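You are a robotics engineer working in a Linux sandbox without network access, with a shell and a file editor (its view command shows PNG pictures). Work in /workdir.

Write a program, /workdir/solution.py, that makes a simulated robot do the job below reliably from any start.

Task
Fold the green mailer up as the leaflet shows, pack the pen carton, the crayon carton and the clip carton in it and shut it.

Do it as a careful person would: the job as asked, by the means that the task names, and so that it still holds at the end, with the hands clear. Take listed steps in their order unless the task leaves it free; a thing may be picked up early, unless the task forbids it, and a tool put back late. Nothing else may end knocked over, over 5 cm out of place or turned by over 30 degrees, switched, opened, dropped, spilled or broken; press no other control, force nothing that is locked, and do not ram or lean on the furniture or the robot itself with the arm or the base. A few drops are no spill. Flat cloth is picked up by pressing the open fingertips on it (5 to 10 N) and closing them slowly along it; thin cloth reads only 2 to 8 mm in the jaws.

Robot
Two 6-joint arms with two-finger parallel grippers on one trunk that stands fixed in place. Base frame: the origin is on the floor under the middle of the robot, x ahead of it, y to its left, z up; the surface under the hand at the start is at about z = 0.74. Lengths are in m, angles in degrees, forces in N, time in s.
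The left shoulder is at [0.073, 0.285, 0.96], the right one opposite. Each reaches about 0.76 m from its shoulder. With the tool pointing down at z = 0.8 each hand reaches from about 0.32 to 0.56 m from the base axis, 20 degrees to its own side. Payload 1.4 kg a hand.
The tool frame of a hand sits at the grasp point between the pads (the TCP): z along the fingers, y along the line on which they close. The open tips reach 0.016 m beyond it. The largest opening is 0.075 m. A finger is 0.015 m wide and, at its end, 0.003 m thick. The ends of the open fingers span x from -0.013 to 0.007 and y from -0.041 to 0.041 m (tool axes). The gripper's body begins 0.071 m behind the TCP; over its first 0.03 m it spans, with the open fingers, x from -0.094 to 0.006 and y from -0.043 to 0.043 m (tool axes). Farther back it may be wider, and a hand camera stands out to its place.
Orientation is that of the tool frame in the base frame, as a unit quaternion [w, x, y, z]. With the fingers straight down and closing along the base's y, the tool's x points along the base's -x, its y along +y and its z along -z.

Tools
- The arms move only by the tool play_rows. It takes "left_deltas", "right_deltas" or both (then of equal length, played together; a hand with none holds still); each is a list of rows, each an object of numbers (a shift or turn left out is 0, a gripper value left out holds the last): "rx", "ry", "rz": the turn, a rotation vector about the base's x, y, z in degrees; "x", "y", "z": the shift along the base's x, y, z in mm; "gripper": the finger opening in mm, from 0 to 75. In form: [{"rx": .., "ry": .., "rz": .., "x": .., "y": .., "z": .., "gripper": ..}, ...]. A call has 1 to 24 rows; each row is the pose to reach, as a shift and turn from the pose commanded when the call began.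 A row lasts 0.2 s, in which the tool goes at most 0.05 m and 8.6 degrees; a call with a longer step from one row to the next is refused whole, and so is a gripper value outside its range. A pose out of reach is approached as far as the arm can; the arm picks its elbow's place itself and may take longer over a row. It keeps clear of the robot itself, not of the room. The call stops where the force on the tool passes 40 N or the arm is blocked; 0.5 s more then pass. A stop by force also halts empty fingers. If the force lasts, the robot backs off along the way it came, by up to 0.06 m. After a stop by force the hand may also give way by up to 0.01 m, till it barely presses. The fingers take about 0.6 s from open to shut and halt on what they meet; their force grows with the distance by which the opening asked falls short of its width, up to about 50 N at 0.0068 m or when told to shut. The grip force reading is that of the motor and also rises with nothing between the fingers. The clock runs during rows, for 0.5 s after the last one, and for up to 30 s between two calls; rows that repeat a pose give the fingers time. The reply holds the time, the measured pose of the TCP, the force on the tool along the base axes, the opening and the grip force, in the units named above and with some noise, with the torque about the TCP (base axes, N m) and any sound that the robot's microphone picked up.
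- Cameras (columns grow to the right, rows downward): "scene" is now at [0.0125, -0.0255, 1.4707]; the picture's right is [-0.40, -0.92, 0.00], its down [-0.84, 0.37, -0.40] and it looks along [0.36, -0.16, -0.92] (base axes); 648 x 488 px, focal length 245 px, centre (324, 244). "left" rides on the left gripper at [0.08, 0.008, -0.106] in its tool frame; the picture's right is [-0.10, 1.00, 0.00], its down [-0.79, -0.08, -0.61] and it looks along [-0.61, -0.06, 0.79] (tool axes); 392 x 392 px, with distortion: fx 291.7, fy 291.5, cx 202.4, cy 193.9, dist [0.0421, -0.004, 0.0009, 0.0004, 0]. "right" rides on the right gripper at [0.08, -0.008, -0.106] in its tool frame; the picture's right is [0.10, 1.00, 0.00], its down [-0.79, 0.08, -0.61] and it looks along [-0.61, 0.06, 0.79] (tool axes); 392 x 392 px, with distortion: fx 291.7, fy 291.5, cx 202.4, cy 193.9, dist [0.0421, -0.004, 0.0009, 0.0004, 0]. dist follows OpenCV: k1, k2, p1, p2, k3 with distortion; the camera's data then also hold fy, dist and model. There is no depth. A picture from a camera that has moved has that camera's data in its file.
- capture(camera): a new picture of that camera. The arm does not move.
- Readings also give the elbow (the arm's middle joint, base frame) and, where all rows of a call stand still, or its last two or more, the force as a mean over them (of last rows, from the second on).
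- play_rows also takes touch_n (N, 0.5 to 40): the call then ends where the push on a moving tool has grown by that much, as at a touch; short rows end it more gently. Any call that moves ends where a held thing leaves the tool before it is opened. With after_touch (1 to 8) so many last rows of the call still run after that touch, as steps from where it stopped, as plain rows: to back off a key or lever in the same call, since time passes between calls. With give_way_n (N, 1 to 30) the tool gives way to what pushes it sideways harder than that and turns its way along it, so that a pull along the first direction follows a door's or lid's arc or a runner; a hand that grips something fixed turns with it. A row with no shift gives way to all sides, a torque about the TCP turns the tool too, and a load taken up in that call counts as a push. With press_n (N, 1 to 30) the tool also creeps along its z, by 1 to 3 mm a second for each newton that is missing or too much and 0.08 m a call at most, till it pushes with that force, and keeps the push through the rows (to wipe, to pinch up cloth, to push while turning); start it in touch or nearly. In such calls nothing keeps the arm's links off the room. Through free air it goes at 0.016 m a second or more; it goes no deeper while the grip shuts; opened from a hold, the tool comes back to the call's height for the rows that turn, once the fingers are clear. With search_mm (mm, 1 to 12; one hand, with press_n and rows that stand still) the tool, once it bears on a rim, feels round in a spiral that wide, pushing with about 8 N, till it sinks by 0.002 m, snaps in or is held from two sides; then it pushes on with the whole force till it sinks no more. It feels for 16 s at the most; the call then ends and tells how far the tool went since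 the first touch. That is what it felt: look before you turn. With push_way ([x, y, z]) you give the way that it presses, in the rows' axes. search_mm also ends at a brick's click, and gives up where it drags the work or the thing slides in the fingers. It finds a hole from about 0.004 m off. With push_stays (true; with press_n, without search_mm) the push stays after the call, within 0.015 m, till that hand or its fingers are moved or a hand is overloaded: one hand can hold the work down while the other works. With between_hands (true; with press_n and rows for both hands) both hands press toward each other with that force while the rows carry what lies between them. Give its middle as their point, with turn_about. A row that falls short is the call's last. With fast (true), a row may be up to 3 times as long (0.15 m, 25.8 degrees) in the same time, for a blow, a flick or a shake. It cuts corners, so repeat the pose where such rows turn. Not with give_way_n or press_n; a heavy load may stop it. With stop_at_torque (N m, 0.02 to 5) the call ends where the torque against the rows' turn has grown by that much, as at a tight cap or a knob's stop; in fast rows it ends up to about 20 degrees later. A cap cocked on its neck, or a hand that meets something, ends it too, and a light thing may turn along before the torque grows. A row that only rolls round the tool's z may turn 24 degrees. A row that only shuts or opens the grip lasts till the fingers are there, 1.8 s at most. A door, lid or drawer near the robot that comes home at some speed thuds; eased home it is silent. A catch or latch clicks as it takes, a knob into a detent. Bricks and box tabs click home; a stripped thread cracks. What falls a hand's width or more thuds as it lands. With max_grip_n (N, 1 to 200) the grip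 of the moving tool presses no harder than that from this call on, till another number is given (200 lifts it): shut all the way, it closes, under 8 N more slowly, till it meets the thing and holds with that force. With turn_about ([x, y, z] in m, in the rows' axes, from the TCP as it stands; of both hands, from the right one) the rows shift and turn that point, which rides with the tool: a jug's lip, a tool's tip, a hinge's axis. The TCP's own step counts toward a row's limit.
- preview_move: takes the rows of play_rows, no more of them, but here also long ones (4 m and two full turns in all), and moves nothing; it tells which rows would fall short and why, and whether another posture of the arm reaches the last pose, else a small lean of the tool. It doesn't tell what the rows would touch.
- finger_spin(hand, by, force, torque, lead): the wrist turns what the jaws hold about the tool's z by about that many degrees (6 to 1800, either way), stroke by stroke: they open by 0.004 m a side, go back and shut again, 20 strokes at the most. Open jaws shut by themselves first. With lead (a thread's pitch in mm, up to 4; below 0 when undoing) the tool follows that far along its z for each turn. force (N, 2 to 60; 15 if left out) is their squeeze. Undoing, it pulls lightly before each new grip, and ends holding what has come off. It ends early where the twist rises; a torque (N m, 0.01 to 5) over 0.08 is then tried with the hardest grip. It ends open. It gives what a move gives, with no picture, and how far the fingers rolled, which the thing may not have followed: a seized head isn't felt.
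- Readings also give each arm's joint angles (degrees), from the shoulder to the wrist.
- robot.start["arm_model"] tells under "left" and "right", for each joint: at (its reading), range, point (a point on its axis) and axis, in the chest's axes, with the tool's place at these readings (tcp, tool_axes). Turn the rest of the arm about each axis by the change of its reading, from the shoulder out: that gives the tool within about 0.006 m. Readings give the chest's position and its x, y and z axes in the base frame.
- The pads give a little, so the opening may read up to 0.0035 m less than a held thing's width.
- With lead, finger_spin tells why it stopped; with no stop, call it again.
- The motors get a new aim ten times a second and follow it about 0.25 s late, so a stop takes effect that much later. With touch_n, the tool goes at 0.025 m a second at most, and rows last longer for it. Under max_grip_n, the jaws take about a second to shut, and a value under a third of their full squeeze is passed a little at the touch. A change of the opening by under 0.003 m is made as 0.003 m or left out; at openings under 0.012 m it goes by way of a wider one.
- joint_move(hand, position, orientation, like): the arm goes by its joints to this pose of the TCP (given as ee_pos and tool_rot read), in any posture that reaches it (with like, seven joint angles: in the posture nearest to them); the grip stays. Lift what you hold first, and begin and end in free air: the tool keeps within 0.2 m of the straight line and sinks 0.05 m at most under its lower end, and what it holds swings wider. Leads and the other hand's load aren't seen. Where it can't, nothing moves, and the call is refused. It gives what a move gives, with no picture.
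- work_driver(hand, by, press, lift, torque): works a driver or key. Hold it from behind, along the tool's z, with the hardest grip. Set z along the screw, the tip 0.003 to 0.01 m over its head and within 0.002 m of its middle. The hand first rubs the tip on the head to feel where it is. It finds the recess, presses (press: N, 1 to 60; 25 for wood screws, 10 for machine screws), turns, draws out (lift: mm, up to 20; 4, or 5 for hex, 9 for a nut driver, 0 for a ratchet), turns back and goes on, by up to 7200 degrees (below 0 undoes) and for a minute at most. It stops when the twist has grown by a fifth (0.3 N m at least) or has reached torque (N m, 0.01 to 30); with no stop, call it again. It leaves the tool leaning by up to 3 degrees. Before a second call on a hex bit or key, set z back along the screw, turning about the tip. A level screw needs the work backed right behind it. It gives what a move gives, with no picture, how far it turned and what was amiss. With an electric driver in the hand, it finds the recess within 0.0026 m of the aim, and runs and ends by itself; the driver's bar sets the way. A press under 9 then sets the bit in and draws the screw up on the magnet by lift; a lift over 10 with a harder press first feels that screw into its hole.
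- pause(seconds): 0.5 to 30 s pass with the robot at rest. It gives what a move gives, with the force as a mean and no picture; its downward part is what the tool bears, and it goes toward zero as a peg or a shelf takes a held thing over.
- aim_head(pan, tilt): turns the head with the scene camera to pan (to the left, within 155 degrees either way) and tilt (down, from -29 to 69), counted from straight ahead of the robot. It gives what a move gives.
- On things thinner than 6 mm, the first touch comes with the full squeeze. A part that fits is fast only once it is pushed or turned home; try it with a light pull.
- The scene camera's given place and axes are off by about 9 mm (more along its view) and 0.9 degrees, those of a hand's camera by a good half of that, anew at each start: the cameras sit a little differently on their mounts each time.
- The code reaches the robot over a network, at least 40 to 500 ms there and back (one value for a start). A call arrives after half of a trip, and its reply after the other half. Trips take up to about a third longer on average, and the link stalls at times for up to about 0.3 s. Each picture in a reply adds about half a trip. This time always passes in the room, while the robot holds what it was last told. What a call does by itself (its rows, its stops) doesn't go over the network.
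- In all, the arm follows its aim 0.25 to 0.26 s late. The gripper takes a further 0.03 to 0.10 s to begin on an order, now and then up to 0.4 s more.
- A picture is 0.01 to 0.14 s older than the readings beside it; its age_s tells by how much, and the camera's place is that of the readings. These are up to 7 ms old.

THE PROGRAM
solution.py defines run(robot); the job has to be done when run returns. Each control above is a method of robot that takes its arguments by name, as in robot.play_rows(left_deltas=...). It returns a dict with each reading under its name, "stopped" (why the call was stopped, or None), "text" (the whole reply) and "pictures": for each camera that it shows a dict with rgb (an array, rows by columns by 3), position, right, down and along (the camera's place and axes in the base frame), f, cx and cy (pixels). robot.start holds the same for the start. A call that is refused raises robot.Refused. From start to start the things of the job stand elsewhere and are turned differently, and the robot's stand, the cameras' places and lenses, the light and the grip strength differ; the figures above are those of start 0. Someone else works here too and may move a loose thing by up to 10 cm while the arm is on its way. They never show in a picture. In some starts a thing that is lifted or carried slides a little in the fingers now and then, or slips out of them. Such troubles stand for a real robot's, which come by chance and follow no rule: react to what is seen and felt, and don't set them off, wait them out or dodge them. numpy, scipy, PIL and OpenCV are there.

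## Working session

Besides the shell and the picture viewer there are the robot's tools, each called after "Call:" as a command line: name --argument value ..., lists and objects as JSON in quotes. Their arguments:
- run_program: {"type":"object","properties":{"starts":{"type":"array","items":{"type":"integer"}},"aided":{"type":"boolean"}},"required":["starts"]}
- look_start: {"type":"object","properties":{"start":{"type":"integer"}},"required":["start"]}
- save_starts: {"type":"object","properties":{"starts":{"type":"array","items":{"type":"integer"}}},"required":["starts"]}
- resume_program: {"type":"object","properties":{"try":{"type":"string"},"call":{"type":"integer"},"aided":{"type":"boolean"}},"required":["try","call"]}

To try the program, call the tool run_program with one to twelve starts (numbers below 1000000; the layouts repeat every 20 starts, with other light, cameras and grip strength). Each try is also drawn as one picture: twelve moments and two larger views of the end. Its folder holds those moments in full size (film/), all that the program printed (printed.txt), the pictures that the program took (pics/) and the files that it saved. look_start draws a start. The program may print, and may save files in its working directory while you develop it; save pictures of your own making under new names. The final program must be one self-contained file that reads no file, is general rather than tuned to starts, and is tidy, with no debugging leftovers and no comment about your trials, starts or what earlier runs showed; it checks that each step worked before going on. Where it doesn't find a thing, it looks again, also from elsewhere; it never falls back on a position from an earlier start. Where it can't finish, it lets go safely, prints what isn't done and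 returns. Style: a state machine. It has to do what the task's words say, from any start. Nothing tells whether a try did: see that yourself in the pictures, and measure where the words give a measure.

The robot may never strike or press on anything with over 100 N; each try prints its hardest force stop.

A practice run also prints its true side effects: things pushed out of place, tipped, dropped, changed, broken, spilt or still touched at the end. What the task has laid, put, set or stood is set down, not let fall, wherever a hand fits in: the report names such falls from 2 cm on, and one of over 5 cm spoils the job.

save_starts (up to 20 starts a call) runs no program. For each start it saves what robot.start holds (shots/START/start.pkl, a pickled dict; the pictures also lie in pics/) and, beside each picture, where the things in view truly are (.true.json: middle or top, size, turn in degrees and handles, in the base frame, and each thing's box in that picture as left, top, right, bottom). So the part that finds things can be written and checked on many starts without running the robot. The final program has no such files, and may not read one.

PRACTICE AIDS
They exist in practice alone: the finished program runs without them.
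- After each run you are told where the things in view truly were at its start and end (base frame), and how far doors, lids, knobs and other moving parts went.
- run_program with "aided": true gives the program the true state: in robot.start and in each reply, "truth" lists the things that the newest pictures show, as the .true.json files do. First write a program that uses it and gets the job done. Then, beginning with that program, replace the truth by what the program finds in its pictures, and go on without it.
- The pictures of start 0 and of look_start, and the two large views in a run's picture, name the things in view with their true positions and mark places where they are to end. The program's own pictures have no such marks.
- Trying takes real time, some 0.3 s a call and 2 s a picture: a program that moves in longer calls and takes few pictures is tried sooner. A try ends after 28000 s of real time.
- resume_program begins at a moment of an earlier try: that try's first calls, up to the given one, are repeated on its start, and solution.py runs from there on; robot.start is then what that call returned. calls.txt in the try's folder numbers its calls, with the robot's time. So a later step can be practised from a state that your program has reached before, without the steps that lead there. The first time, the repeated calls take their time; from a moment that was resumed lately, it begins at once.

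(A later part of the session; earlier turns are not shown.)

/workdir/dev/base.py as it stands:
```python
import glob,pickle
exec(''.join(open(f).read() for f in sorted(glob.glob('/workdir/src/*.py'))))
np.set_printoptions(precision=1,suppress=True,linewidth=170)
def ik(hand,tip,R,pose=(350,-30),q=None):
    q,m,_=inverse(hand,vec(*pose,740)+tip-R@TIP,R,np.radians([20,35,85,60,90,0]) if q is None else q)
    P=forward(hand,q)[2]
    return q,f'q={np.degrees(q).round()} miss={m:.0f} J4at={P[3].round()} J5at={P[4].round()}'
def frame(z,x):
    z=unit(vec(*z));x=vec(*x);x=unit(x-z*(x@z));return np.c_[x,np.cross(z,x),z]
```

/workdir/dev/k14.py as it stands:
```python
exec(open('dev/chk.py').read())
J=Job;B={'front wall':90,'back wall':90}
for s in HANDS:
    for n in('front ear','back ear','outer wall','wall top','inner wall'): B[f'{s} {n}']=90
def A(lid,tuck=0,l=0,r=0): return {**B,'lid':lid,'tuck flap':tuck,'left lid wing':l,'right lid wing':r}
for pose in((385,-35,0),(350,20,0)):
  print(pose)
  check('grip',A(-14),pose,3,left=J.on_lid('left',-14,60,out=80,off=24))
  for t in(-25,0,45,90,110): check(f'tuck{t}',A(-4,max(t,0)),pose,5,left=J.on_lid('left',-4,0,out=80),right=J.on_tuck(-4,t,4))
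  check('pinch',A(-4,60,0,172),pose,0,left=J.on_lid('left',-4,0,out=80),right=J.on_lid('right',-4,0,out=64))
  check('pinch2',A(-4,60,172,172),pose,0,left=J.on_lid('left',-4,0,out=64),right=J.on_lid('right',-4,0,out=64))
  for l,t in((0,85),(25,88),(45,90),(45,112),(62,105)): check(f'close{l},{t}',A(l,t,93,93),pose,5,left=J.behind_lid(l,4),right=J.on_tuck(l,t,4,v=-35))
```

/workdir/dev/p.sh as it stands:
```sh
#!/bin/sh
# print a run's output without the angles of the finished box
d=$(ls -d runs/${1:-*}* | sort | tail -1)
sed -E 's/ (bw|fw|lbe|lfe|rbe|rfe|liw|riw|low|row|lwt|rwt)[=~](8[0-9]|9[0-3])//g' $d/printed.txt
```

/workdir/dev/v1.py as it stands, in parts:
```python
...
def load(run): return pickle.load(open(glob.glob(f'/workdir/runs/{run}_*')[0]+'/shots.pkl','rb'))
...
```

View /workdir/v/a.png

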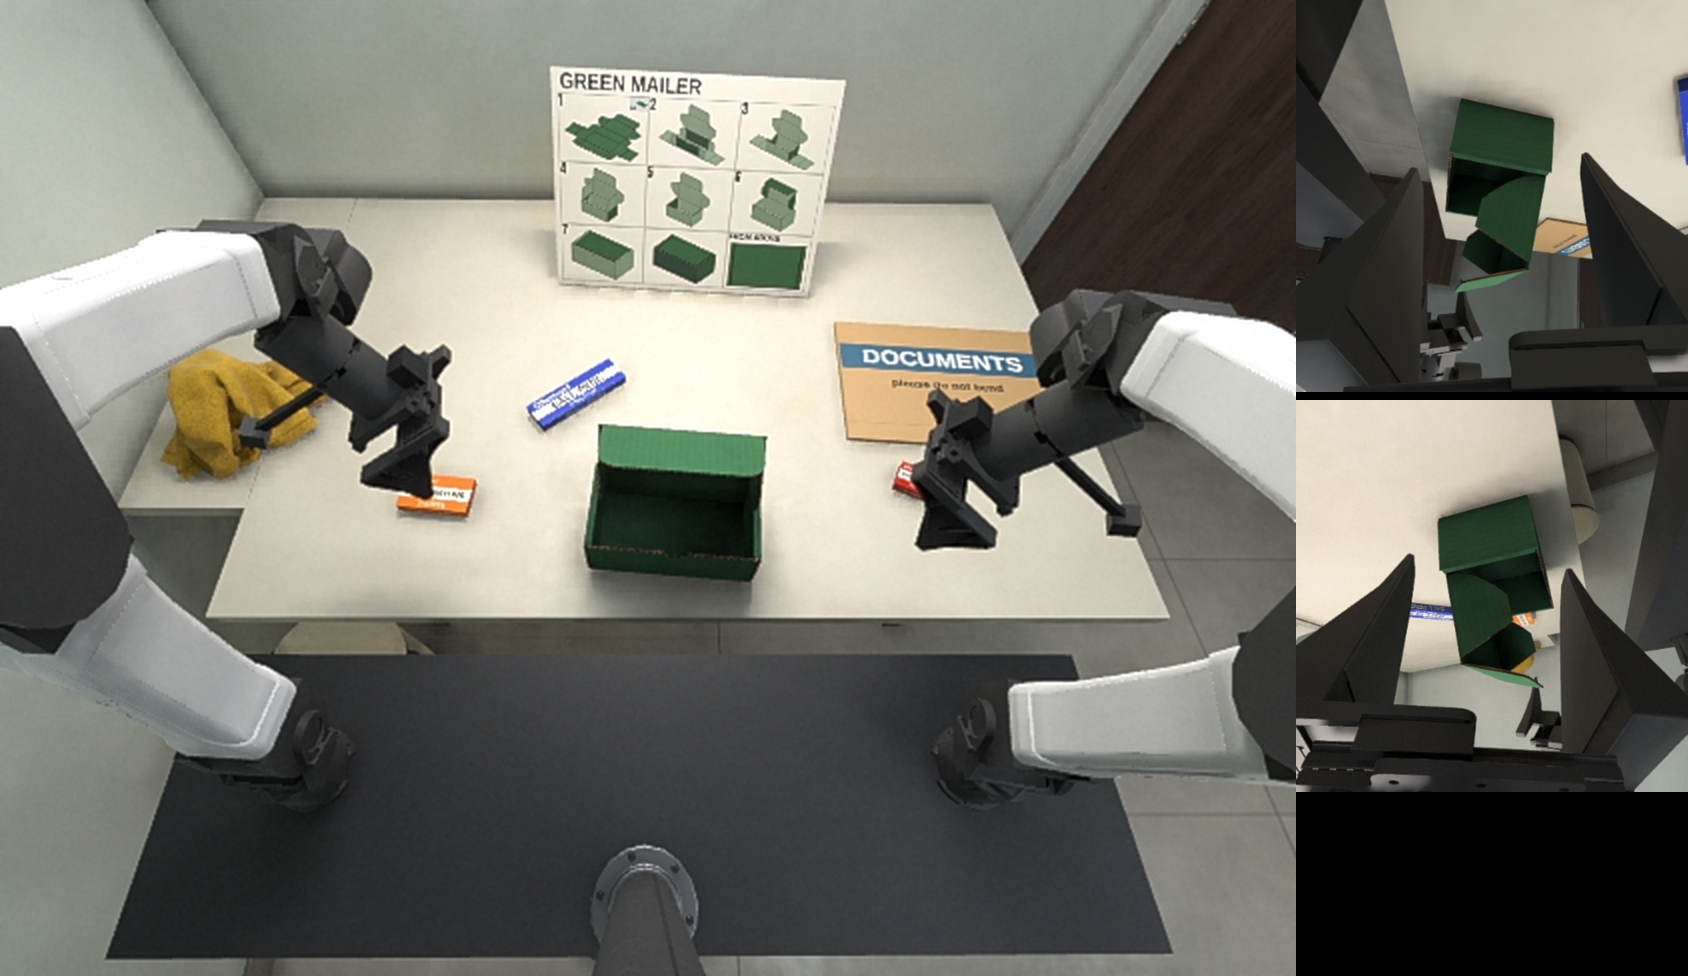

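```bash
cd /workdir; python3 - <<'E'
import pickle,glob
for r in ['020','039','040','071','074','076','079','084','085','092']:
    d=glob.glob(f'runs/{r}*')[0]
    try: sh=pickle.load(open(d+'/shots.pkl','rb'))
    except Exception as e: print(r,e);continue
    last=None
    for s in sh:
        for t in s['truth'] or []:
            if t['name']=='pen carton':
                c=(t['centre'][0],t['centre'][1],t['yaw'])
                if c!=last: print(r,s['n'],c)
                last=c
E
cat dev/chk.py dev/k16.py; head -c 1500 runs/094*/calls.txt
```

```text
020 3 (0.566, 0.187, -64.0)
039 34 (0.566, 0.187, -64.0)
040 100 (0.566, 0.187, -64.0)
071 139 (0.566, 0.187, -64.0)
074 173 (0.566, 0.187, -64.0)
076 183 (0.566, 0.187, -64.0)
076 210 (0.575, 0.1, -52.0)
076 213 (0.574, 0.1, -52.0)
079 249 (0.574, 0.1, -52.0)
084 278 (0.574, 0.1, -52.0)
085 324 (0.574, 0.1, -52.0)
092 332 (0.574, 0.1, -52.0)
exec(open('/workdir/dev/base.py').read())
KO=np.load('/workdir/dev/ko.npy')
KN='tip f1 f2 corner corner rail root motor cam stalk J5m l5 J4 fore fore elbow'.split()
def frames(hand,q):
    s=-SIDE[hand];local=vec([0,0,s],[0,1,0],[0,1,0],[0,1,0],[s,0,0],[0,0,s]);R,t=np.eye(3),vec(60,-300*s,960);F=[]
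    for at,axis,angle in zip(JOINT_AT,local,q-JOINT_ZERO):
        p=R@at+t;R=R@spin(axis*angle);t=p-R@at;F.append((R,p))
    F.append((R,R@TCP_AT+t));return F
def spheres(h,q):
    F=frames(h,q);return np.array([F[int(k[0])][0]@k[1:4]+F[int(k[0])][1] for k in KO])
def cloud(w):
    P=[];T=[]
    for s in (-1,1):
        for d in np.arange(0,97,4.):
            xm=max(-7-.8*d,-73)
            for x in np.linspace(xm,7,2+int((7-xm)/6)):
                for y in (max(0,.25*(d-50)),3+.28*d*(1-.5*(7-x)/(7-xm))): P.append((x,s*(w/2+y),16-d));T.append('f%+d'%s if d>14 else 'tip%+d'%s)
    for x in np.linspace(-94,6,11):
        for y in np.linspace(-43,43,9):
            for z in (-71,-100): P.append((x,y,z));T.append('body')
    for s in (-1,1):
        for x in (-60,-30,5): P.append((x,s*(w/2+32),-108));T.append('root')
    for a in np.radians(np.arange(0,360,30)):
        for z in (-115,-135,-160): P.append((-44+33*np.cos(a),33*np.sin(a),z));T.append('motor')
    for x in (66,94):
        for y in (-22,22):
            for z in (-100,-125): P.append((x,y,z));T.append('cam')
    for x in (20,40,60): P.append((x,0,-120));T.append('cam')
    return np.array(P),np.array(T)
from scipy.ndimage import distance_transform_edt
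DM=[distance_transform_edt(PANEL_MAP!=i)/2 for i in range(len(NAMES))]
AB=lambda n:''.join(w[0] for w in n.split()) if n not in('lid','base') else n
def fake(pose):
    H=Hands.__new__(Hands);S=Sight.__new__(Sight);S.x=np.zeros(60);S.x[S.POSE]=pose[0],pose[1],np.radians(pose[2]);H.sight=S;return H
def check(tag,angles,pose=(380,-30,0),near=12,**goals):
    H=fake(pose);o,A=H.frame();sp={};out=f'{tag}:';fr=fold_frames(angles)
    for h,g in goals.items():
        try: q=H.posture(h,g)
        except Trouble as e: out+=f' [{h[0]} IK {str(e)[-36:]}]';continue
        pt=TIP+vec(0,g.finger*g.grip/2,0);p,R,P,Ax=forward(h,q);J=np.cross(Ax,p+R@pt-P)
        qc=q+J@(A@g.force)/JOINT_STIFFNESS;sp[h]=[spheres(h,q),spheres(h,qc)]
        lim=np.degrees(np.minimum(np.minimum(q,qc)-JOINT_MIN,JOINT_MAX-np.maximum(q,qc)));lim[2]=min(lim[2],np.degrees(q[2])-35)
        body=min(np.maximum(s[:,0]-163,s[:,2]-842).__sub__(KO[:,4]).min() for s in sp[h])
        C,T=cloud(g.grip);X=(p+C@R.T-o)@A;hits={}
        for i,n in enumerate(NAMES):
            L=(X-fr[n][1])@fr[n][0];c=np.clip(np.round(L[:,:2]*2+700),0,1399).astype(int)
            d=np.hypot(DM[i][c[:,1],c[:,0]],np.maximum(np.abs(L[:,2]-1.5)-1.5,0))
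            if abs(fr[n][0][2,2])>.999 and fr[n][1][2]<1: continue
            for part in set(T):
                m=d[T==part].min()
                if m<near: hits[f'{part}>{AB(n)}']=m
        low={part:X[T==part,2].min() for part in('cam','body','root','motor')};lp=min(low,key=low.get)
        out+=f' [{h[0]}'+(f' J{lim.argmin()+1}lim{lim.min():.0f}' if lim.min()<12 else '')+(f' robot{body:.0f}' if body<40 else '')+(f' {lp}z{low[lp]:.0f}' if low[lp]<35 else '')+''.join(f' {k}:{v:.0f}' for k,v in sorted(hits.items()))+']'
    if len(sp)==2:
        gs=[(np.linalg.norm(a[:,None]-b,axis=-1)-KO[:,4][:,None]-KO[:,4]).min() for a in sp['left'] for b in sp['right']]
        out+=f' gap {gs[0]:.0f}/{min(gs):.0f}'
        a,b=sp['left'][np.argmin(gs)//2],sp['right'][np.argmin(gs)%2];k=(np.linalg.norm(a[:,None]-b,axis=-1)-KO[:,4][:,None]-KO[:,4]).argmin();out+=f' ({KN[k//len(KO)]}-{KN[k%len(KO)]})'
    print(out)
exec(open('dev/k14.py').read().split('for pose')[0])
for pose in((347,-37,-3),(385,-35,0)):
  print(pose)
  for l,t in((6,66),(21,92),(27,113),(43,113),(60,113)): check(f'close{l},{t}',A(l,t,93,93),pose,5,left=J.behind_lid(l,4,68,36),right=J.on_tuck(l,t,5))
1 1.1 s aim_head
2 4.4 s play_rows
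3 4.6 s capture
4 9.8 s play_rows
5 10.0 s capture
6 10.2 s capture
7 12.5 s play_rows
8 12.7 s capture
9 12.9 s capture
10 15.1 s play_rows
11 15.2 s capture
12 15.5 s capture
13 18.1 s play_rows
14 18.2 s capture
15 18.5 s capture
16 22.0 s play_rows
17 22.1 s capture
18 22.4 s capture
19 25.9 s play_rows
20 29.2 s play_rows
21 29.4 s capture
22 29.6 s capture
23 31.6 s play_rows
24 31.8 s capture
25 32.1 s capture
26 35.1 s play_rows
27 35.3 s capture
28 37.7 s play_rows
29 39.5 s play_rows
30 40.8 s play_rows
31 42.3 s play_rows
32 44.9 s play_rows
33 47.2 s play_rows
34 47.3 s capture
35 50.4 s play_rows
36 52.5 s play_rows
37 54.4 s play_rows
38 58.2 s play_rows
39 62.1 s play_rows
40 65.2 s play_rows
41 65.3 s capture
42 65.6 s capture
43 67.7 s play_rows
44 69.0 s play_rows
45 69.1 s capture
46 70.3 s play_rows
47 70.5 s capture
48 71.6 s play_rows
49 71.8 s capture
50 73.8 s play_rows
51 73.9 s capture
52 75.9 s play_rows
53 76.1 s capture
54 76.3 s capture
55 79.2 s play_rows
56 80.9 s play_rows
57 82.6 s play_rows
58 85.4 s play_rows
59 85.5 s capture
60 86.5 s play_rows
61 87.4 s play_rows
62 88.3 s play_rows
63 89.1 s play_rows
64 90.0 s play_rows
65 90.9 s play_rows
66 91.7 s play_rows
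67 92.6 s play_rows
68 95.1 s play_rows
69 96.0 s joint_move
70 98.7 s play_rows
71 100.7 s play_rows
72 102.6 s play_rows
73 106.5 s play_rows
74 106.7 s capture
75 111.0 s play_rows
76 111.2 s capture
77 114.5 s play_rows
78 115.4 s play_rows
7
```

```bash
cd /workdir; for r in 039 040 071 074 076; do echo "## $r"; cat runs/$r*/printed.txt | cut -c1-190; done
```

```text
## 039
  look  @368,-45,2 | est [359.7 -36.3   3.7] 0.97 fw~3
  look  @369,-45,2 | est [362.5 -35.9   3.9] 0.93 fw~3
landed  @371,-46,2 | r [ 194.6 -162.3    2.1] F [ 0.3  0.9 -4.6] g60
slid  @371,-46,2 | r [ 193.6 -152.5    2.5] F [ 0.   3.  -3.5] g60
engaged  @371,-46,2 | r [ 193.3 -150.5    2.5] F [ 0.2  6.8 -4. ] g60
peeled rlw=45 @371,-46,2 | r [ 193.2 -132.1   48.1] F [ 0.4  7.2 -4.5] g60
  look rlw=19 @371,-46,2 | est [365.  -36.3   4. ] 0.88 fw~3
under rlw=26 @371,-46,2 | r [ 171.8 -105.2    3.5] F [ 0.4  1.1 -0.5] g20
  look rlw=25 @367,-46,3 | est [361.4 -35.9   5. ] 0.86 
up bw=8 fw=60 lid=3 rlw=28 @339,-47,3 tilt60 | r [  31.8 -107.3  206.3] F [-0.5  3.1 -0.1] g20
  look fw=20 rlw=22 @364,-44,3 tilt14 | est [359.4 -33.9   5. ] 0.24 
  look bw=16 fw=21 lid=4 rlw=35 @366,-45,2 | est [359.7 -35.7   4.5] 0.7 
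up bw=103 fw=21 lid=5 rlw=14 @366,-45,2 | r [  24.  -107.9  110.9] F [-1.6  3.5 -2.1] g20
  look bw=44 fw=21 rlw=20 @367,-45,2 | est [359.8 -35.9   4.6] 0.84 
TROUBLE the right hand cannot reach [ 126. -205.   59.]: [-11.  84.  30.  88.  26. -34.]
## 040
  a122/119+0.0 bw=122 fw=21 lid=-9 rlw=20 tf=-3 @368,-45,3 | r [ 24.7 -63.3  65.8] F [-4.9  0.7 -2.6] g0
  a131/133+-0.8 bw=130 fw=21 lid=-18 rlw=20 tf=-6 @368,-45,3 | r [ 16.1 -63.   59.4] F [-6.4  1.1 -5.3] g0
  a137/142+-0.8 bw=136 fw=21 lbe=-2 lid=-27 rbe=-2 rlw=20 tf=-6 @368,-45,3 | r [ 12.1 -62.8  52.2] F [-6.2  1.7 -7.1] g0
  a140/147+-0.3 bw=138 fw=21 lbe=-7 lid=-30 rbe=-7 rlw=20 tf=-6 @368,-46,3 | r [ 10.7 -62.1  48.4] F [-6.7  1.4 -7.9] g0
  a141/147+0.4 bw=139 fw=21 lbe=-9 lid=-31 rbe=-9 rlw=20 tf=-6 @368,-46,3 | r [  9.6 -62.2  47.7] F [-7.3  1.3 -8.2] g0
  a142/147+1.0 bw=140 fw=21 lbe=-11 lid=-33 rbe=-11 rlw=20 tf=-6 @368,-46,3 | r [  8.7 -62.4  46.8] F [-7.9  0.8 -8.1] g0
  a143/147+1.5 bw=141 fw=21 lbe=-12 lid=-33 rbe=-12 rlw=20 tf=-6 @368,-46,3 | r [  8.2 -62.4  46.4] F [-8.   0.7 -8.1] g0
  look rlw=20 @366,-43,3 | est [359.2 -32.    5. ] 0.62 fw~22 bw~75 lid~-15
  look rlw=20 @385,-45,1 | est [378.5 -33.1   2.6] 0.97 fw~17 bw~72 lid~-17
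  look bw=70 fw=21 lid=-14 @385,-45,1 | est [377.6 -33.2   2.6] 0.82 tf~-3 rlw~21
engaged bw=70 fw=25 lid=-14 @385,-45,1 | r [-116.   -64.2   12.6] F [ 1.9  0.4 -0.6] g50
up bw=70 fw=82 lid=-14 @391,-48,4 | r [-54.2 -70.1  61.1] F [ 8.2  2.3 -6.5] g34
  a111/104+0.0 bw=70 fw=100 lid=-14 rlw=20 @392,-48,4 | r [-35.6 -69.3  61. ] F [ 4.3  0.6 -0.9] g34
  a130/125+-1.3 bw=70 fw=122 lid=-14 rlw=20 @392,-48,4 | r [-15.2 -68.4  53.6] F [ 4.2  0.5 -3.2] g34
  a145/144+-2.0 bw=70 fw=139 lfe=-7 lid=-14 rfe=-7 rlw=20 @392,-48,4 | r [ -2.1 -67.5  42.4] F [  8.3   2.  -10.6] g34
  look rlw=20 @391,-47,4 | est [383.4 -34.4   5.9] 0.73 fw~71 bw~71 lid~-15
## 071
  look bw=70 fw=21 lid=-14 @385,-45,1 | est [377.5 -33.4   2.6] 0.82 tf~-3 rlw~21
engaged bw=70 fw=24 lid=-14 @385,-45,1 | r [-116.6  -62.4   12.3] F [ 2.1  0.4 -1. ] g50
up bw=70 fw=67 lid=-13 @394,-50,5 | r [-66.4 -71.3  57.6] F [ 5.2  1.5 -1.9] g38
  look bw=70 fw=67 lid=-13 @394,-50,5 | est [387.  -37.5   6.7] 0.69 tf~-3 rlw~21
  look bw=70 fw=125 lid=-13 rlw=20 @397,-51,6 | est [390.6 -38.4   8.5] 0.86 tf~-2 llw~3
over bw=70 fw=143 lfe=-15 lid=-13 rfe=-15 rlw=20 @397,-51,7 | r [ -8.7 -62.6  40. ] F [  8.1   0.2 -10.2] g35
flat bw=70 fw=159 lfe=-70 lid=-13 rfe=-70 rlw=20 @397,-51,7 | r [ -0.8 -63.2  25.3] F [-7.1 -6.6  9.5] g35
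eased bw=70 fw=149 lfe=-44 lid=-13 rfe=-44 rlw=20 @398,-51,7 | r [  0.8 -63.7  38.6] F [0. 0. 0.] g35
  look bw=70 fw=80 lfe=-34 lid=-13 rfe=-34 @398,-51,7 | est [391.1 -38.6   8.8] 0.84 rlw~21
## 074
  look bw=70 fw=80 lfe=-34 lid=-13 rfe=-33 rlw=20 @394,-47,7 | est [386.6 -34.5   8.9] 0.92 
  look bw=69 fw=83 lfe=-34 lid=-13 rfe=-32 rlw=20 @381,-42,-3 | est [374.2 -30.8  -1.1] 0.82 tf~-3
  look bw=68 fw=79 lfe=-31 rfe=172 @378,-38,2 | est [371.2 -26.2   4.5] 0.9 lid~-12 tf~-4 rlw~21
  !! 190 {'stopped in row 3 (left hand)': 'the held thing left the tool; the commanded pose is now the measured one'}
TROUBLE a move was broken off: stopped in row 3 (left hand): the held thing left the tool; the commanded pose is now the measured one
## 076
in bw=68 fw=83 lfe=-34 rfe=90 @384,-39,-2 | r [ -34.9 -101.3   54.3] F [ 0.7  2.9 -2.3] g58
round bw=68 fw=83 lfe=-34 rfe=160 @384,-39,-2 | r [-50.8 -74.   51.4] F [-0.6  3.3 -3.4] g58
pinched bw=68 fw=83 lfe=-34 rfe=172 @383,-40,-2 | r [-59.3 -76.5  53.3] F [-0.1 -0.2 -9.2] g6
  look bw=68 fw=83 lfe=-34 rfe=172 @383,-40,-2 | est [375.7 -28.1   0. ] 0.9 lid~-13 tf~-4 rlw~21
in bw=68 fw=83 lfe=94 rfe=172 @383,-41,-2 | l [-28.2 100.9  56.2] F [ 0.6 -3.9 -2.3] g58
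round bw=68 fw=83 lfe=153 rfe=172 @383,-41,-2 | l [-50.6  69.5  51.1] F [-0.9 -0.6 -1.4] g58
pinched bw=68 fw=83 lfe=172 rfe=172 @383,-42,-2 | l [-64.5  76.9  51.2] F [-0.1  1.2 -6.4] g6
  look fw=83 lfe=97 rfe=172 @383,-41,-1 | est [375.4 -29.1   0.6] 0.95 bw~69 lid~-15 tf~-5 rlw~21
astride bw=68 fw=83 lfe=97 lid=-13 rfe=172 @382,-41,-1 | l [103.8  85.5  53.5] F [-0.  -1.6 -1.2] g60
gripped bw=85 fw=82 lbe=-4 lfe=97 lid=-12 rfe=172 @385,-43,-2 | l [62.1 83.7 46.1] F [ 0.  -0.1 -4.8] g3
  look bw=85 lfe=97 rfe=104 @382,-41,-4 | est [375.4 -28.4  -2. ] 0.96 fw~83 lid~-11 tf~-4 rlw~20
in bw=87 lbe=2 lfe=97 rbe=82 rfe=103 rlw=20 @377,-38,-7 | r [  31.8 -106.5   52.3] F [ 0.3  4.5 -0.4] g58
round bw=86 lfe=97 lid=-12 rbe=162 rfe=103 rlw=20 @381,-40,-5 | r [ 47.  -76.8  52.1] F [ 2.6  3.3 -0.7] g58
pinched bw=85 lfe=97 lid=-17 rbe=172 rfe=103 rlw=17 @382,-41,-4 | r [ 58.4 -78.   50.8] F [ 0.4 -1.7 -4.6] g6
  look bw=85 lid=-18 rbe=172 rfe=103 rlw=16 @385,-42,-4 | est [377.6 -29.5  -2.6] 0.99 fw~83 tf~-2 lfe~97
in bw=86 lbe=65 lfe=97 lid=-15 rbe=172 rfe=103 rlw=17 @379,-46,-1 | l [ 34.2 107.7  51.8] F [ 0.2 -4.8 -0.9] g58
round bw=86 lbe=142 lfe=97 lid=-15 rbe=172 rfe=103 rlw=16 @386,-52,-4 | l [51.1 82.7 50.4] F [ 1.5 -4.9 -0.9] g58
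pinched bw=86 lbe=172 lfe=96 llw=2 lid=-16 rbe=172 rfe=103 rlw=16 @388,-51,-4 | l [60.9 79.9 50.5] F [ 1.3  0.  -4. ] g4
  look bw=86 lbe=172 lfe=96 llw=2 rbe=104 rfe=103 rlw=16 @387,-51,-5 | est [380.3 -38.1  -2.9] 0.9 fw~87 lid~-14 tf~-3
```

```bash
cd /workdir; for r in 079 084 085 ; do echo "## $r"; cat runs/$r*/printed.txt | cut -c1-200; done; sh dev/p.sh 092 | cut -c1-160;  sh dev/p.sh 094 | cut -c1-160
```

```text
## 079
  look bw=82 lbe=172 lfe=96 rbe=104 rfe=103 rlw=16 @389,-54,-2 | est [382.6 -41.8   0.4] 0.94 fw~88 lid~-13 tf~-4
rocked bw=80 fw=89 lbe=172 lfe=96 low=2 lid=-15 @397,-58,-1 tilt3 | r [  -9.9 -271.1   12.9] F [ 1.   1.6 -1.3] g0
under bw=82 fw=89 lbe=172 lfe=96 lid=-15 rfe=103 riw=7 row=7 rwt=7 @405,-50,-1 | r [  -0.3 -241.7   24.4] F [ 1.3  3.3 -0. ] g0
up bw=82 lbe=172 lfe=96 lid=-15 rbe=103 rfe=103 riw=6 rlw=16 row=91 rwt=7 @404,-52,-1 | r [  -3.2 -102.   108.3] F [ 1.   3.3 -2.8] g24
  look bw=89 lbe=172 lfe=96 rbe=103 rfe=103 riw=7 rlw=16 row=91 rwt=8 @403,-53,-1 | est [396.1 -39.7   1. ] 0.78 fw~83 lid~-13 tf~-4
  look bw=89 lbe=172 lfe=96 rbe=104 rfe=103 riw=10 rlw=16 row=91 rwt=68 @403,-53,-1 | est [396.4 -40.1   1.2] 0.89 fw~82 lid~-13 tf~-4
95 bw=89 lbe=172 lfe=96 rbe=104 rfe=103 riw=10 rlw=16 row=91 rwt=90 @403,-54,-1 | r [ -8.4 -53.5  71.1] F [-0.3 -0.1 -1.5] g58
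115 bw=89 fw=89 lbe=172 lfe=96 rbe=102 rfe=102 riw=23 row=91 rwt=93 @403,-54,-1 | r [ -4.4 -46.6  54.1] F [-0.2 -0.7 -2. ] g58
140 bw=89 fw=89 lbe=172 lfe=96 rbe=95 rfe=95 riw=45 row=90 rwt=99 @403,-54,-1 | r [ -4.3 -60.5  29. ] F [-0.6 -1.1 -0.3] g48
160 bw=89 fw=89 lbe=172 lfe=96 rbe=93 rfe=93 riw=62 row=90 rwt=99 @402,-56,-1 | r [ -4.2 -76.3  15.4] F [ 1.2 -0.8 -4.7] g31
172 bw=89 fw=89 lbe=172 lfe=96 rbe=91 rfe=91 riw=97 row=90 rwt=74 @403,-55,-1 | r [ -3.4 -88.9  15. ] F [ 2.2 -0.3 -6.2] g18
180 bw=89 fw=89 lbe=172 lfe=96 rbe=90 rfe=90 riw=111 row=90 rwt=69 @403,-55,-1 | r [ -4.2 -95.6  15.1] F [ 3.2  1.2 -7.5] g9
  look bw=89 fw=89 lbe=172 lfe=96 rbe=90 rfe=90 riw=111 row=90 rwt=69 @403,-55,-1 | est [396.1 -42.    1.5] 0.83 lid~-13 tf~-5 rlw~16
## 084
  !! 277 {'heard': 'click, click'}
wiggled bw=90 fw=89 lbe=172 lfe=96 rfe=90 riw=92 row=90 rwt=89 @401,-56,-1 | r [  -7.1 -100.6   11.8] F [-0.4 -0.4 -5.2] g9
seated bw=90 fw=89 lbe=172 lfe=96 rfe=91 riw=89 row=90 rwt=91 @401,-57,-1 | r [   4.  -103.5   15.2] F [  5.4   0.7 -13.7] g16
  look bw=90 fw=89 lbe=172 lfe=96 rfe=90 riw=91 row=90 rwt=89 @400,-57,-1 | est [394.3 -44.1   1.1] 0.9 lid~-13 tf~-5 rbe~90 rlw~16
  look fw=89 lbe=104 lfe=96 rfe=90 riw=91 row=90 rwt=89 @403,-58,-2 | est [396.5 -45.4   0.6] 0.88 bw~89 lid~-13 tf~-4 rbe~90 rlw~16
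  look fw=89 lbe=104 lfe=96 rfe=90 riw=91 row=90 rwt=90 @395,-55,-3 | est [388.1 -42.8  -1.1] 0.89 bw~90 lid~-13 tf~-4 rbe~90 rlw~16
rocked bw=89 fw=89 lid=-15 rfe=90 riw=92 rlw=16 row=90 rwt=89 @391,-57,-3 tilt3 | l [-11.  269.2  13.4] F [ 0.9 -1.3 -1.3] g0
under bw=89 fw=89 liw=5 low=8 lwt=6 lid=-15 rfe=90 riw=90 rlw=16 row=90 rwt=90 @394,-64,-4 | l [ -0.5 236.3  25.9] F [-0.2 -1.7  0.1] g0
up fw=89 lbe=103 lfe=96 liw=5 low=88 lwt=6 rfe=90 riw=90 row=90 rwt=90 @395,-64,-4 | l [ -2.5 101.7 108.3] F [ 0.9 -2.8 -1.5] g25
  look fw=89 lbe=103 lfe=96 liw=5 low=88 lwt=6 rfe=90 riw=90 row=90 rwt=90 @395,-64,-4 | est [388.4 -52.5  -2.2] 0.72 bw~90 lid~-14 tf~-4 rbe~90 rlw~17
  look fw=89 lbe=103 lfe=97 liw=12 low=90 lwt=69 rfe=90 riw=90 row=90 rwt=90 @395,-64,-4 | est [388.4 -51.8  -2.2] 0.79 bw~91 lid~-15 tf~-4 rbe~90 rlw~16
95 bw=89 fw=89 lbe=103 lfe=97 liw=10 low=90 lwt=92 rfe=90 riw=90 row=90 rwt=90 @395,-64,-4 | l [-7.1 52.  71.7] F [-0.4  0.7 -0.6] g59
115 bw=89 fw=89 lbe=102 lfe=97 liw=23 low=90 lwt=92 rfe=90 riw=90 row=90 rwt=90 @395,-64,-4 | l [-4.9 43.8 54.9] F [ 0.4  0.7 -2.5] g59
140 bw=89 fw=89 lbe=94 lfe=94 liw=49 low=90 lwt=99 rfe=90 riw=90 row=90 rwt=90 @395,-64,-4 | l [-5.1 61.  27.8] F [-1.   1.4 -0. ] g48
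160 bw=89 fw=89 lbe=92 lfe=92 liw=63 low=90 lwt=99 rfe=90 riw=90 row=90 rwt=90 @395,-64,-4 | l [-5.4 74.2 17.3] F [ 2.2  0.4 -5.6] g33
172 bw=89 fw=89 lbe=92 lfe=92 liw=93 low=90 lwt=76 rfe=90 riw=90 row=90 rwt=90 @395,-64,-4 | l [-4.3 83.8 17.4] F [ 3.   0.1 -6. ] g20
180 fw=89 lbe=90 lfe=90 liw=111 low=90 lwt=69 rfe=90 riw=90 rlw=16 row=90 rwt=90 @395,-65,-5 | l [-4.  93.1 17.4] F [ 3.2 -1.6 -6. ] g8
  !! 313 {'heard': 'click, click'}
wiggled fw=89 lbe=90 lfe=90 liw=98 low=90 lwt=82 rfe=90 riw=90 rlw=16 row=90 rwt=90 @395,-64,-5 | l [-5.3 96.7 12.9] F [-0.9  1.2 -3.6] g9
seated fw=89 lbe=91 lfe=91 liw=92 low=90 lwt=87 rfe=90 riw=90 rlw=16 row=90 rwt=90 @395,-64,-5 | l [ 2.6 99.1 15.5] F [ 4.  -0.7 -9.3] g17
  look fw=89 lbe=90 lfe=90 liw=93 low=90 lwt=87 rfe=90 riw=90 rlw=16 row=90 rwt=90 @395,-64,-4 | est [389.3 -51.6  -2.4] 0.94 bw~91 lid~-15 tf~-3 llw~2 rbe~90
## 085
  look lbe=90 lfe=90 liw=93 low=90 lwt=87 lid=-15 rbe=90 rfe=90 riw=91 rlw=16 row=90 rwt=88 @373,-37,-3 | est [365.4 -24.7  -0.7] 0.72 fw~89 bw~90
gripped bw=91 fw=89 lbe=90 lfe=90 liw=93 low=90 lwt=87 rlw=16 @375,-36,-5 | l [ 59.1  80.3 135.8] F [ 0.8 -1.3 -5.3] g2
  look bw=91 fw=89 lbe=90 lfe=90 liw=93 low=90 lwt=87 rlw=16 @375,-36,-5 | est [367.7 -24.   -3.1] 0.89 rfe~85 rbe~85 row~91 rwt~88 riw~91
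tuck 0 bw=91 lbe=90 lfe=90 liw=93 low=90 lwt=87 rlw=16 rwt=88 @375,-36,-5 | r [ 71.8 -45.4 226.8] F [ 0.   0.6 -1.1] g0
tuck 20 bw=91 lbe=90 lfe=90 liw=93 low=90 lwt=87 rlw=16 rwt=88 tf=8 @372,-34,-7 | r [ 45.8 -45.7 223.4] F [-1.5 -0.  -0.4] g0
tuck 45 bw=91 lbe=90 lfe=90 liw=93 llw=2 low=90 lwt=87 rlw=16 rwt=88 tf=12 @371,-33,-8 | r [ 37.2 -46.7 219.9] F [-2.8  1.  -3.7] g0
tuck 70 bw=91 lbe=90 lfe=90 liw=93 llw=2 low=90 lwt=87 lid=2 rlw=16 rwt=88 tf=16 @371,-33,-9 | r [ 33.9 -48.3 208.2] F [-2.4  1.7 -5.6] g0
tuck 90 bw=91 lbe=90 lfe=90 liw=93 llw=3 low=90 lwt=87 lid=3 rlw=16 rwt=88 tf=19 @371,-32,-9 | r [ 37.6 -51.3 196.2] F [-1.5  3.  -6.9] g0
tuck 108 bw=91 lbe=90 lfe=90 liw=93 llw=3 low=90 lwt=87 lid=3 rlw=16 rwt=88 tf=19 @371,-32,-10 | r [ 45.2 -53.7 185. ] F [-1.7  2.6 -5.7] g0
  look bw=91 lbe=90 lfe=90 liw=93 llw=2 low=90 lwt=87 rlw=16 rwt=88 tf=7 @373,-35,-7 | est [365.3 -22.8  -5.4] 0.92 fw~81 rfe~85 rbe~84 row~91 riw~91
in lbe=90 liw=93 llw=2 low=90 lwt=87 rbe=90 rlw=80 row=90 rwt=88 tf=7 @371,-34,-8 | r [ 27.4 -99.2 136. ] F [ 1.1  5.7 -0.9] g60
round lbe=90 liw=93 low=90 lwt=87 rbe=90 riw=91 rlw=152 rwt=88 tf=7 @376,-36,-5 | r [ 42.3 -67.1 137.8] F [ 2.6  4.2 -1.2] g60
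pinched lbe=90 liw=93 lwt=87 rbe=90 riw=91 rlw=172 row=90 rwt=88 tf=7 @375,-35,-6 | r [ 57.4 -64.7 132.7] F [ 1.9  0.9 -4.9] g6
  look bw=91 lwt=87 rbe=90 rfe=90 riw=91 rlw=172 row=90 rwt=88 tf=7 @378,-34,-7 | est [370.2 -21.6  -4.9] 0.93 fw~79 lfe~87 lbe~85 low~91 liw~93
in bw=91 lbe=90 llw=67 lwt=87 rbe=90 riw=91 rlw=172 row=90 rwt=88 tf=7 @373,-35,-5 | l [ 30.9 101.3 137.1] F [-0.9 -5.2 -0.6] g60
round bw=91 lbe=90 llw=149 lwt=87 lid=-2 rbe=90 riw=91 rlw=172 row=90 rwt=88 tf=7 @379,-36,-7 | l [ 41.3  67.4 136.7] F [ 1.8 -3.  -0.3] g60
pinched lbe=90 liw=93 llw=152 low=90 lwt=87 lid=-2 rbe=90 riw=91 rlw=172 rwt=88 tf=7 @380,-35,-8 | l [ 51.1  63.5 132.7] F [-1.3  1.   0.3] g18
  look bw=91 lbe=90 llw=86 lwt=87 lid=-2 rbe=90 riw=91 rlw=172 row=90 rwt=88 tf=7 @380,-35,-8 | est [373.1 -23.3  -6. ] 0.95 fw~78 lfe~85 low~90 liw~93 rfe~86
  look lbe=90 lfe=90 liw=93 llw=85 low=90 lwt=87 lid=-5 rfe=90 riw=91 rlw=104 row=90 rwt=88 tf=7 @384,-31,-8 | est [376.5 -18.1  -5.6] 0.76 fw~89 bw~91 rbe~89
gripped lid=-8 rlw=16 @376,-36,-5 | l [ 69.1  80.1 134.3] F [ 0.9 -1.2 -4.9] g2
  look lid=-8 rlw=16 @376,-36,-5 | est [368.4 -23.7  -3. ] 0.86
rolled lid=-8 rlw=16 tf=94 @376,-36,-4 tilt1 | r [ 39.1 -65.6 185.8] F [ 2.   2.9 -1.8] g2
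  a81/91+0.0 lid=-8 rlw=7 tf=80 @374,-33,-6 | r [ 29.7 -66.5 198. ] F [-1.7  0.4 -6.6] g28
  a87/96+1.2 lid=-8 rlw=5 tf=86 @374,-33,-6 | r [ 28.3 -65.6 192.7] F [-1.9 -1.  -6.9] g28
  a89/102+2.2 lid=-8 rlw=4 tf=87 @374,-33,-6 | r [ 30.7 -66.  191.4] F [-1.4 -1.2 -6.9] g28
  a89/104+3.9 lid=-8 rlw=3 tf=88 @374,-33,-6 tilt1 | r [ 31.3 -65.9 190.7] F [-0.7 -1.  -7. ] g28
  a102/104+5.8 lid=-8 rlw=5 tf=102 @373,-33,-6 tilt1 | r [ 31.1 -66.  181.4] F [-1.3 -1.9 -6. ] g29
  a123/117+5.8 lid=-8 tf=127 @374,-33,-6 tilt1 | r [ 35.6 -68.1 168. ] F [ 0.9 -1.6 -7. ] g29
  look lid=-8 rlw=11 tf=65 @374,-33,-6 | est [366.5 -21.3  -3.5] 0.89
in lid=-7 rlw=89 tf=65 @369,-30,-9 tilt2 | r [ 15.3 -96.1 143.8] F [ 1.4  3.5 -0.1] g72
round lid=-9 rlw=156 tf=65 @370,-31,-9 tilt1 | r [ 41.7 -62.7 142.5] F [ 1.7  2.7 -0.7] g56
pinched lid=-10 rlw=164 tf=65 @372,-32,-8 | r [ 55.9 -60.2 135.3] F [ 0.3  0.3 -0.3] g14
  look lid=-10 rlw=92 tf=65 @372,-32,-8 | est [364.3 -20.8  -6. ] 0.91
regrip lid=-9 rlw=92 tf=66 @373,-34,-8 | r [ 47.  -66.6 200.3] F [ 0.7  1.8 -3.6] g2
  look lid=-9 rlw=92 tf=66 @373,-34,-8 tilt1 | est [366.3 -22.2  -5.9] 0.92 fw~79
in llw=93 lid=-16 rlw=92 tf=72 @354,-31,-6 tilt1 | l [ 16.   96.9 141.8] F [-0.1 -3.1  0.3] g72
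round llw=161 lid=-15 rlw=92 tf=73 @354,-32,-6 tilt2 | l [ 42.1  63.7 140.3] F [ 2.  -2.9 -0.2] g56
pinched llw=169 lid=-13 rlw=92 tf=73 @354,-32,-7 tilt4 | l [ 54.7  59.7 135.1] F [ 0.6 -0.5 -0.2] g14
  look llw=94 lid=-14 rlw=92 tf=73 @354,-33,-7 tilt3 | est [350.  -21.   -4.5] 0.88 fw~78
-6/74 llw=94 lid=-8 rlw=92 tf=76 @354,-33,-7 | r [ 35.1 -67.7 194. ] F [-0.   2.6 -5.9] g2
4/80 llw=94 lid=3 rlw=92 tf=80 @355,-34,-6 tilt1 | r [ 11.8 -65.6 189.5] F [-0.   1.9 -5.7] g2
16/72 llw=94 lid=16 rlw=92 tf=71 @355,-40,-4 tilt4 | r [-10.6 -64.  190. ] F [ 0.   1.2 -5.8] g2
26/62 llw=94 lid=22 rlw=92 tf=66 @352,-42,-4 tilt5 | r [-23.4 -64.6 189. ] F [ 1.   3.2 -5.7] g2
32/56 llw=94 lid=25 rlw=92 tf=64 @350,-43,-5 tilt5 | r [-31.  -64.2 187.3] F [ 0.1  1.1 -5.4] g2
  look llw=94 rlw=91 tf=66 @347,-37,-5 | est [339.9 -25.5  -2.9] 0.55 lid~-13
  look llw=94 rlw=91 tf=66 @347,-37,-5 | est [339.9 -25.1  -2.8] 0.8 lid~6
  look llw=94 lid=12 rlw=91 tf=82 @347,-37,-5 | est [340.1 -24.9  -2.8] 0.79
    r [-19.5 -22.3 180.7] [-20.7 -22.  181.7] [-0.   0.1 -1.4] L [ 51.4  36.1 141. ] [ 46.3  36.  142. ] [ 0.  -0.4 -0.4]
  look llw=94 lid=17 rlw=91 tf=98 @347,-37,-5 | est [340.1 -26.1  -2.6] 0.77
    r [-24.4 -20.7 161. ] [-29.8 -22.  159.6] [ 0.4  0.3 -2.7] L [ 44.7  36.9 140.6] [ 38.4  36.  140.3] [ 0.3 -1.  -0.8]
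  look llw=94 lid=19 rlw=91 tf=111 @347,-37,-5 | est [340.  -26.6  -2.7] 0.82
    r [-21.8 -20.2 150.6] [-30.1 -22.  144. ] [ 1.1  0.8 -4.1] L [ 40.2  36.6 138.3] [ 33.9  36.  138.9] [-0.1 -0.5 -0.6]
  look llw=94 lid=25 rlw=91 tf=116 @347,-37,-5 | est [339.8 -27.   -2.5] 0.81
    r [-26.  -19.9 140.2] [-31.  -22.  133.8] [ 0.5  0.  -1.4] L [ 30.9  35.9 135.4] [ 29.4  36.  137.1] [-1.  -0.8 -1.4]
  look llw=94 lid=33 rlw=91 tf=115 @346,-36,-2 | est [339.3 -26.    0.3] 0.84
    r [-35.1 -19.4 128.5] [-36.9 -22.  120. ] [ 2.3  0.4 -2.7] L [ 21.2  33.6 131.1] [ 21.   36.  132.7] [-1.6 -0.7 -2.1]
  look llw=94 lid=41 rlw=91 tf=115 @347,-35,0 | est [339.8 -24.6   2.2] 0.85
    r [-43.5 -21.9 112.3] [-42.3 -22.  106.6] [ 1.9  0.2 -0.7] L [ 13.2  34.  126.8] [ 13.2  36.  127.2] [-2.1 -0.3 -2.4]
  look llw=94 lid=50 rlw=91 tf=115 @349,-35,2 | est [341.6 -23.6   3.7] 0.75
    r [-49.5 -21.8  95.9] [-45.8 -22.   92.5] [ 2.4  0.  -1.2] L [  4.6  34.3 119.7] [  6.3  36.  120.7] [-2.  -0.2 -3.2]
  look llw=94 lid=62 rlw=91 tf=107 @360,-31,9 | est [352.1 -18.7  10.9] 0.6
    r [-58.2 -18.   90.4] [-46.8 -22.   85.3] [ 3.6  0.2 -3.6] L [ -7.5  32.6 110.4] [  0.4  36.  113.3] [-1.7  0.8 -2.6]
  look llw=94 lid=70 rlw=91 tf=104 @373,-21,19 | est [365.1  -8.5  20.8] 0.62
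    r [-61.2 -20.1  87. ] [-46.8 -22.   85.3] [ 2.9  0.1 -1.4] L [-13.   33.2 101.6] [ -4.5  36.  105.1] [-1.6 -0.3 -2.7]
  look llw=94 lid=70 rlw=91 tf=104 @373,-21,19 | est [364.4  -8.3  21.1] 0.67
  look llw=94 lid=86 rlw=91 tf=94 @365,-12,20 | est [357.7  -2.2  21.4] 0.79
  look llw=94 lid=91 rlw=91 tf=88 @365,-9,20 | est [356.9   1.   21.5] 0.83
  look llw=94 lid=91 rlw=91 tf=88 @365,-8,19 | est [354.9   4.3  21.4] 0.8
```

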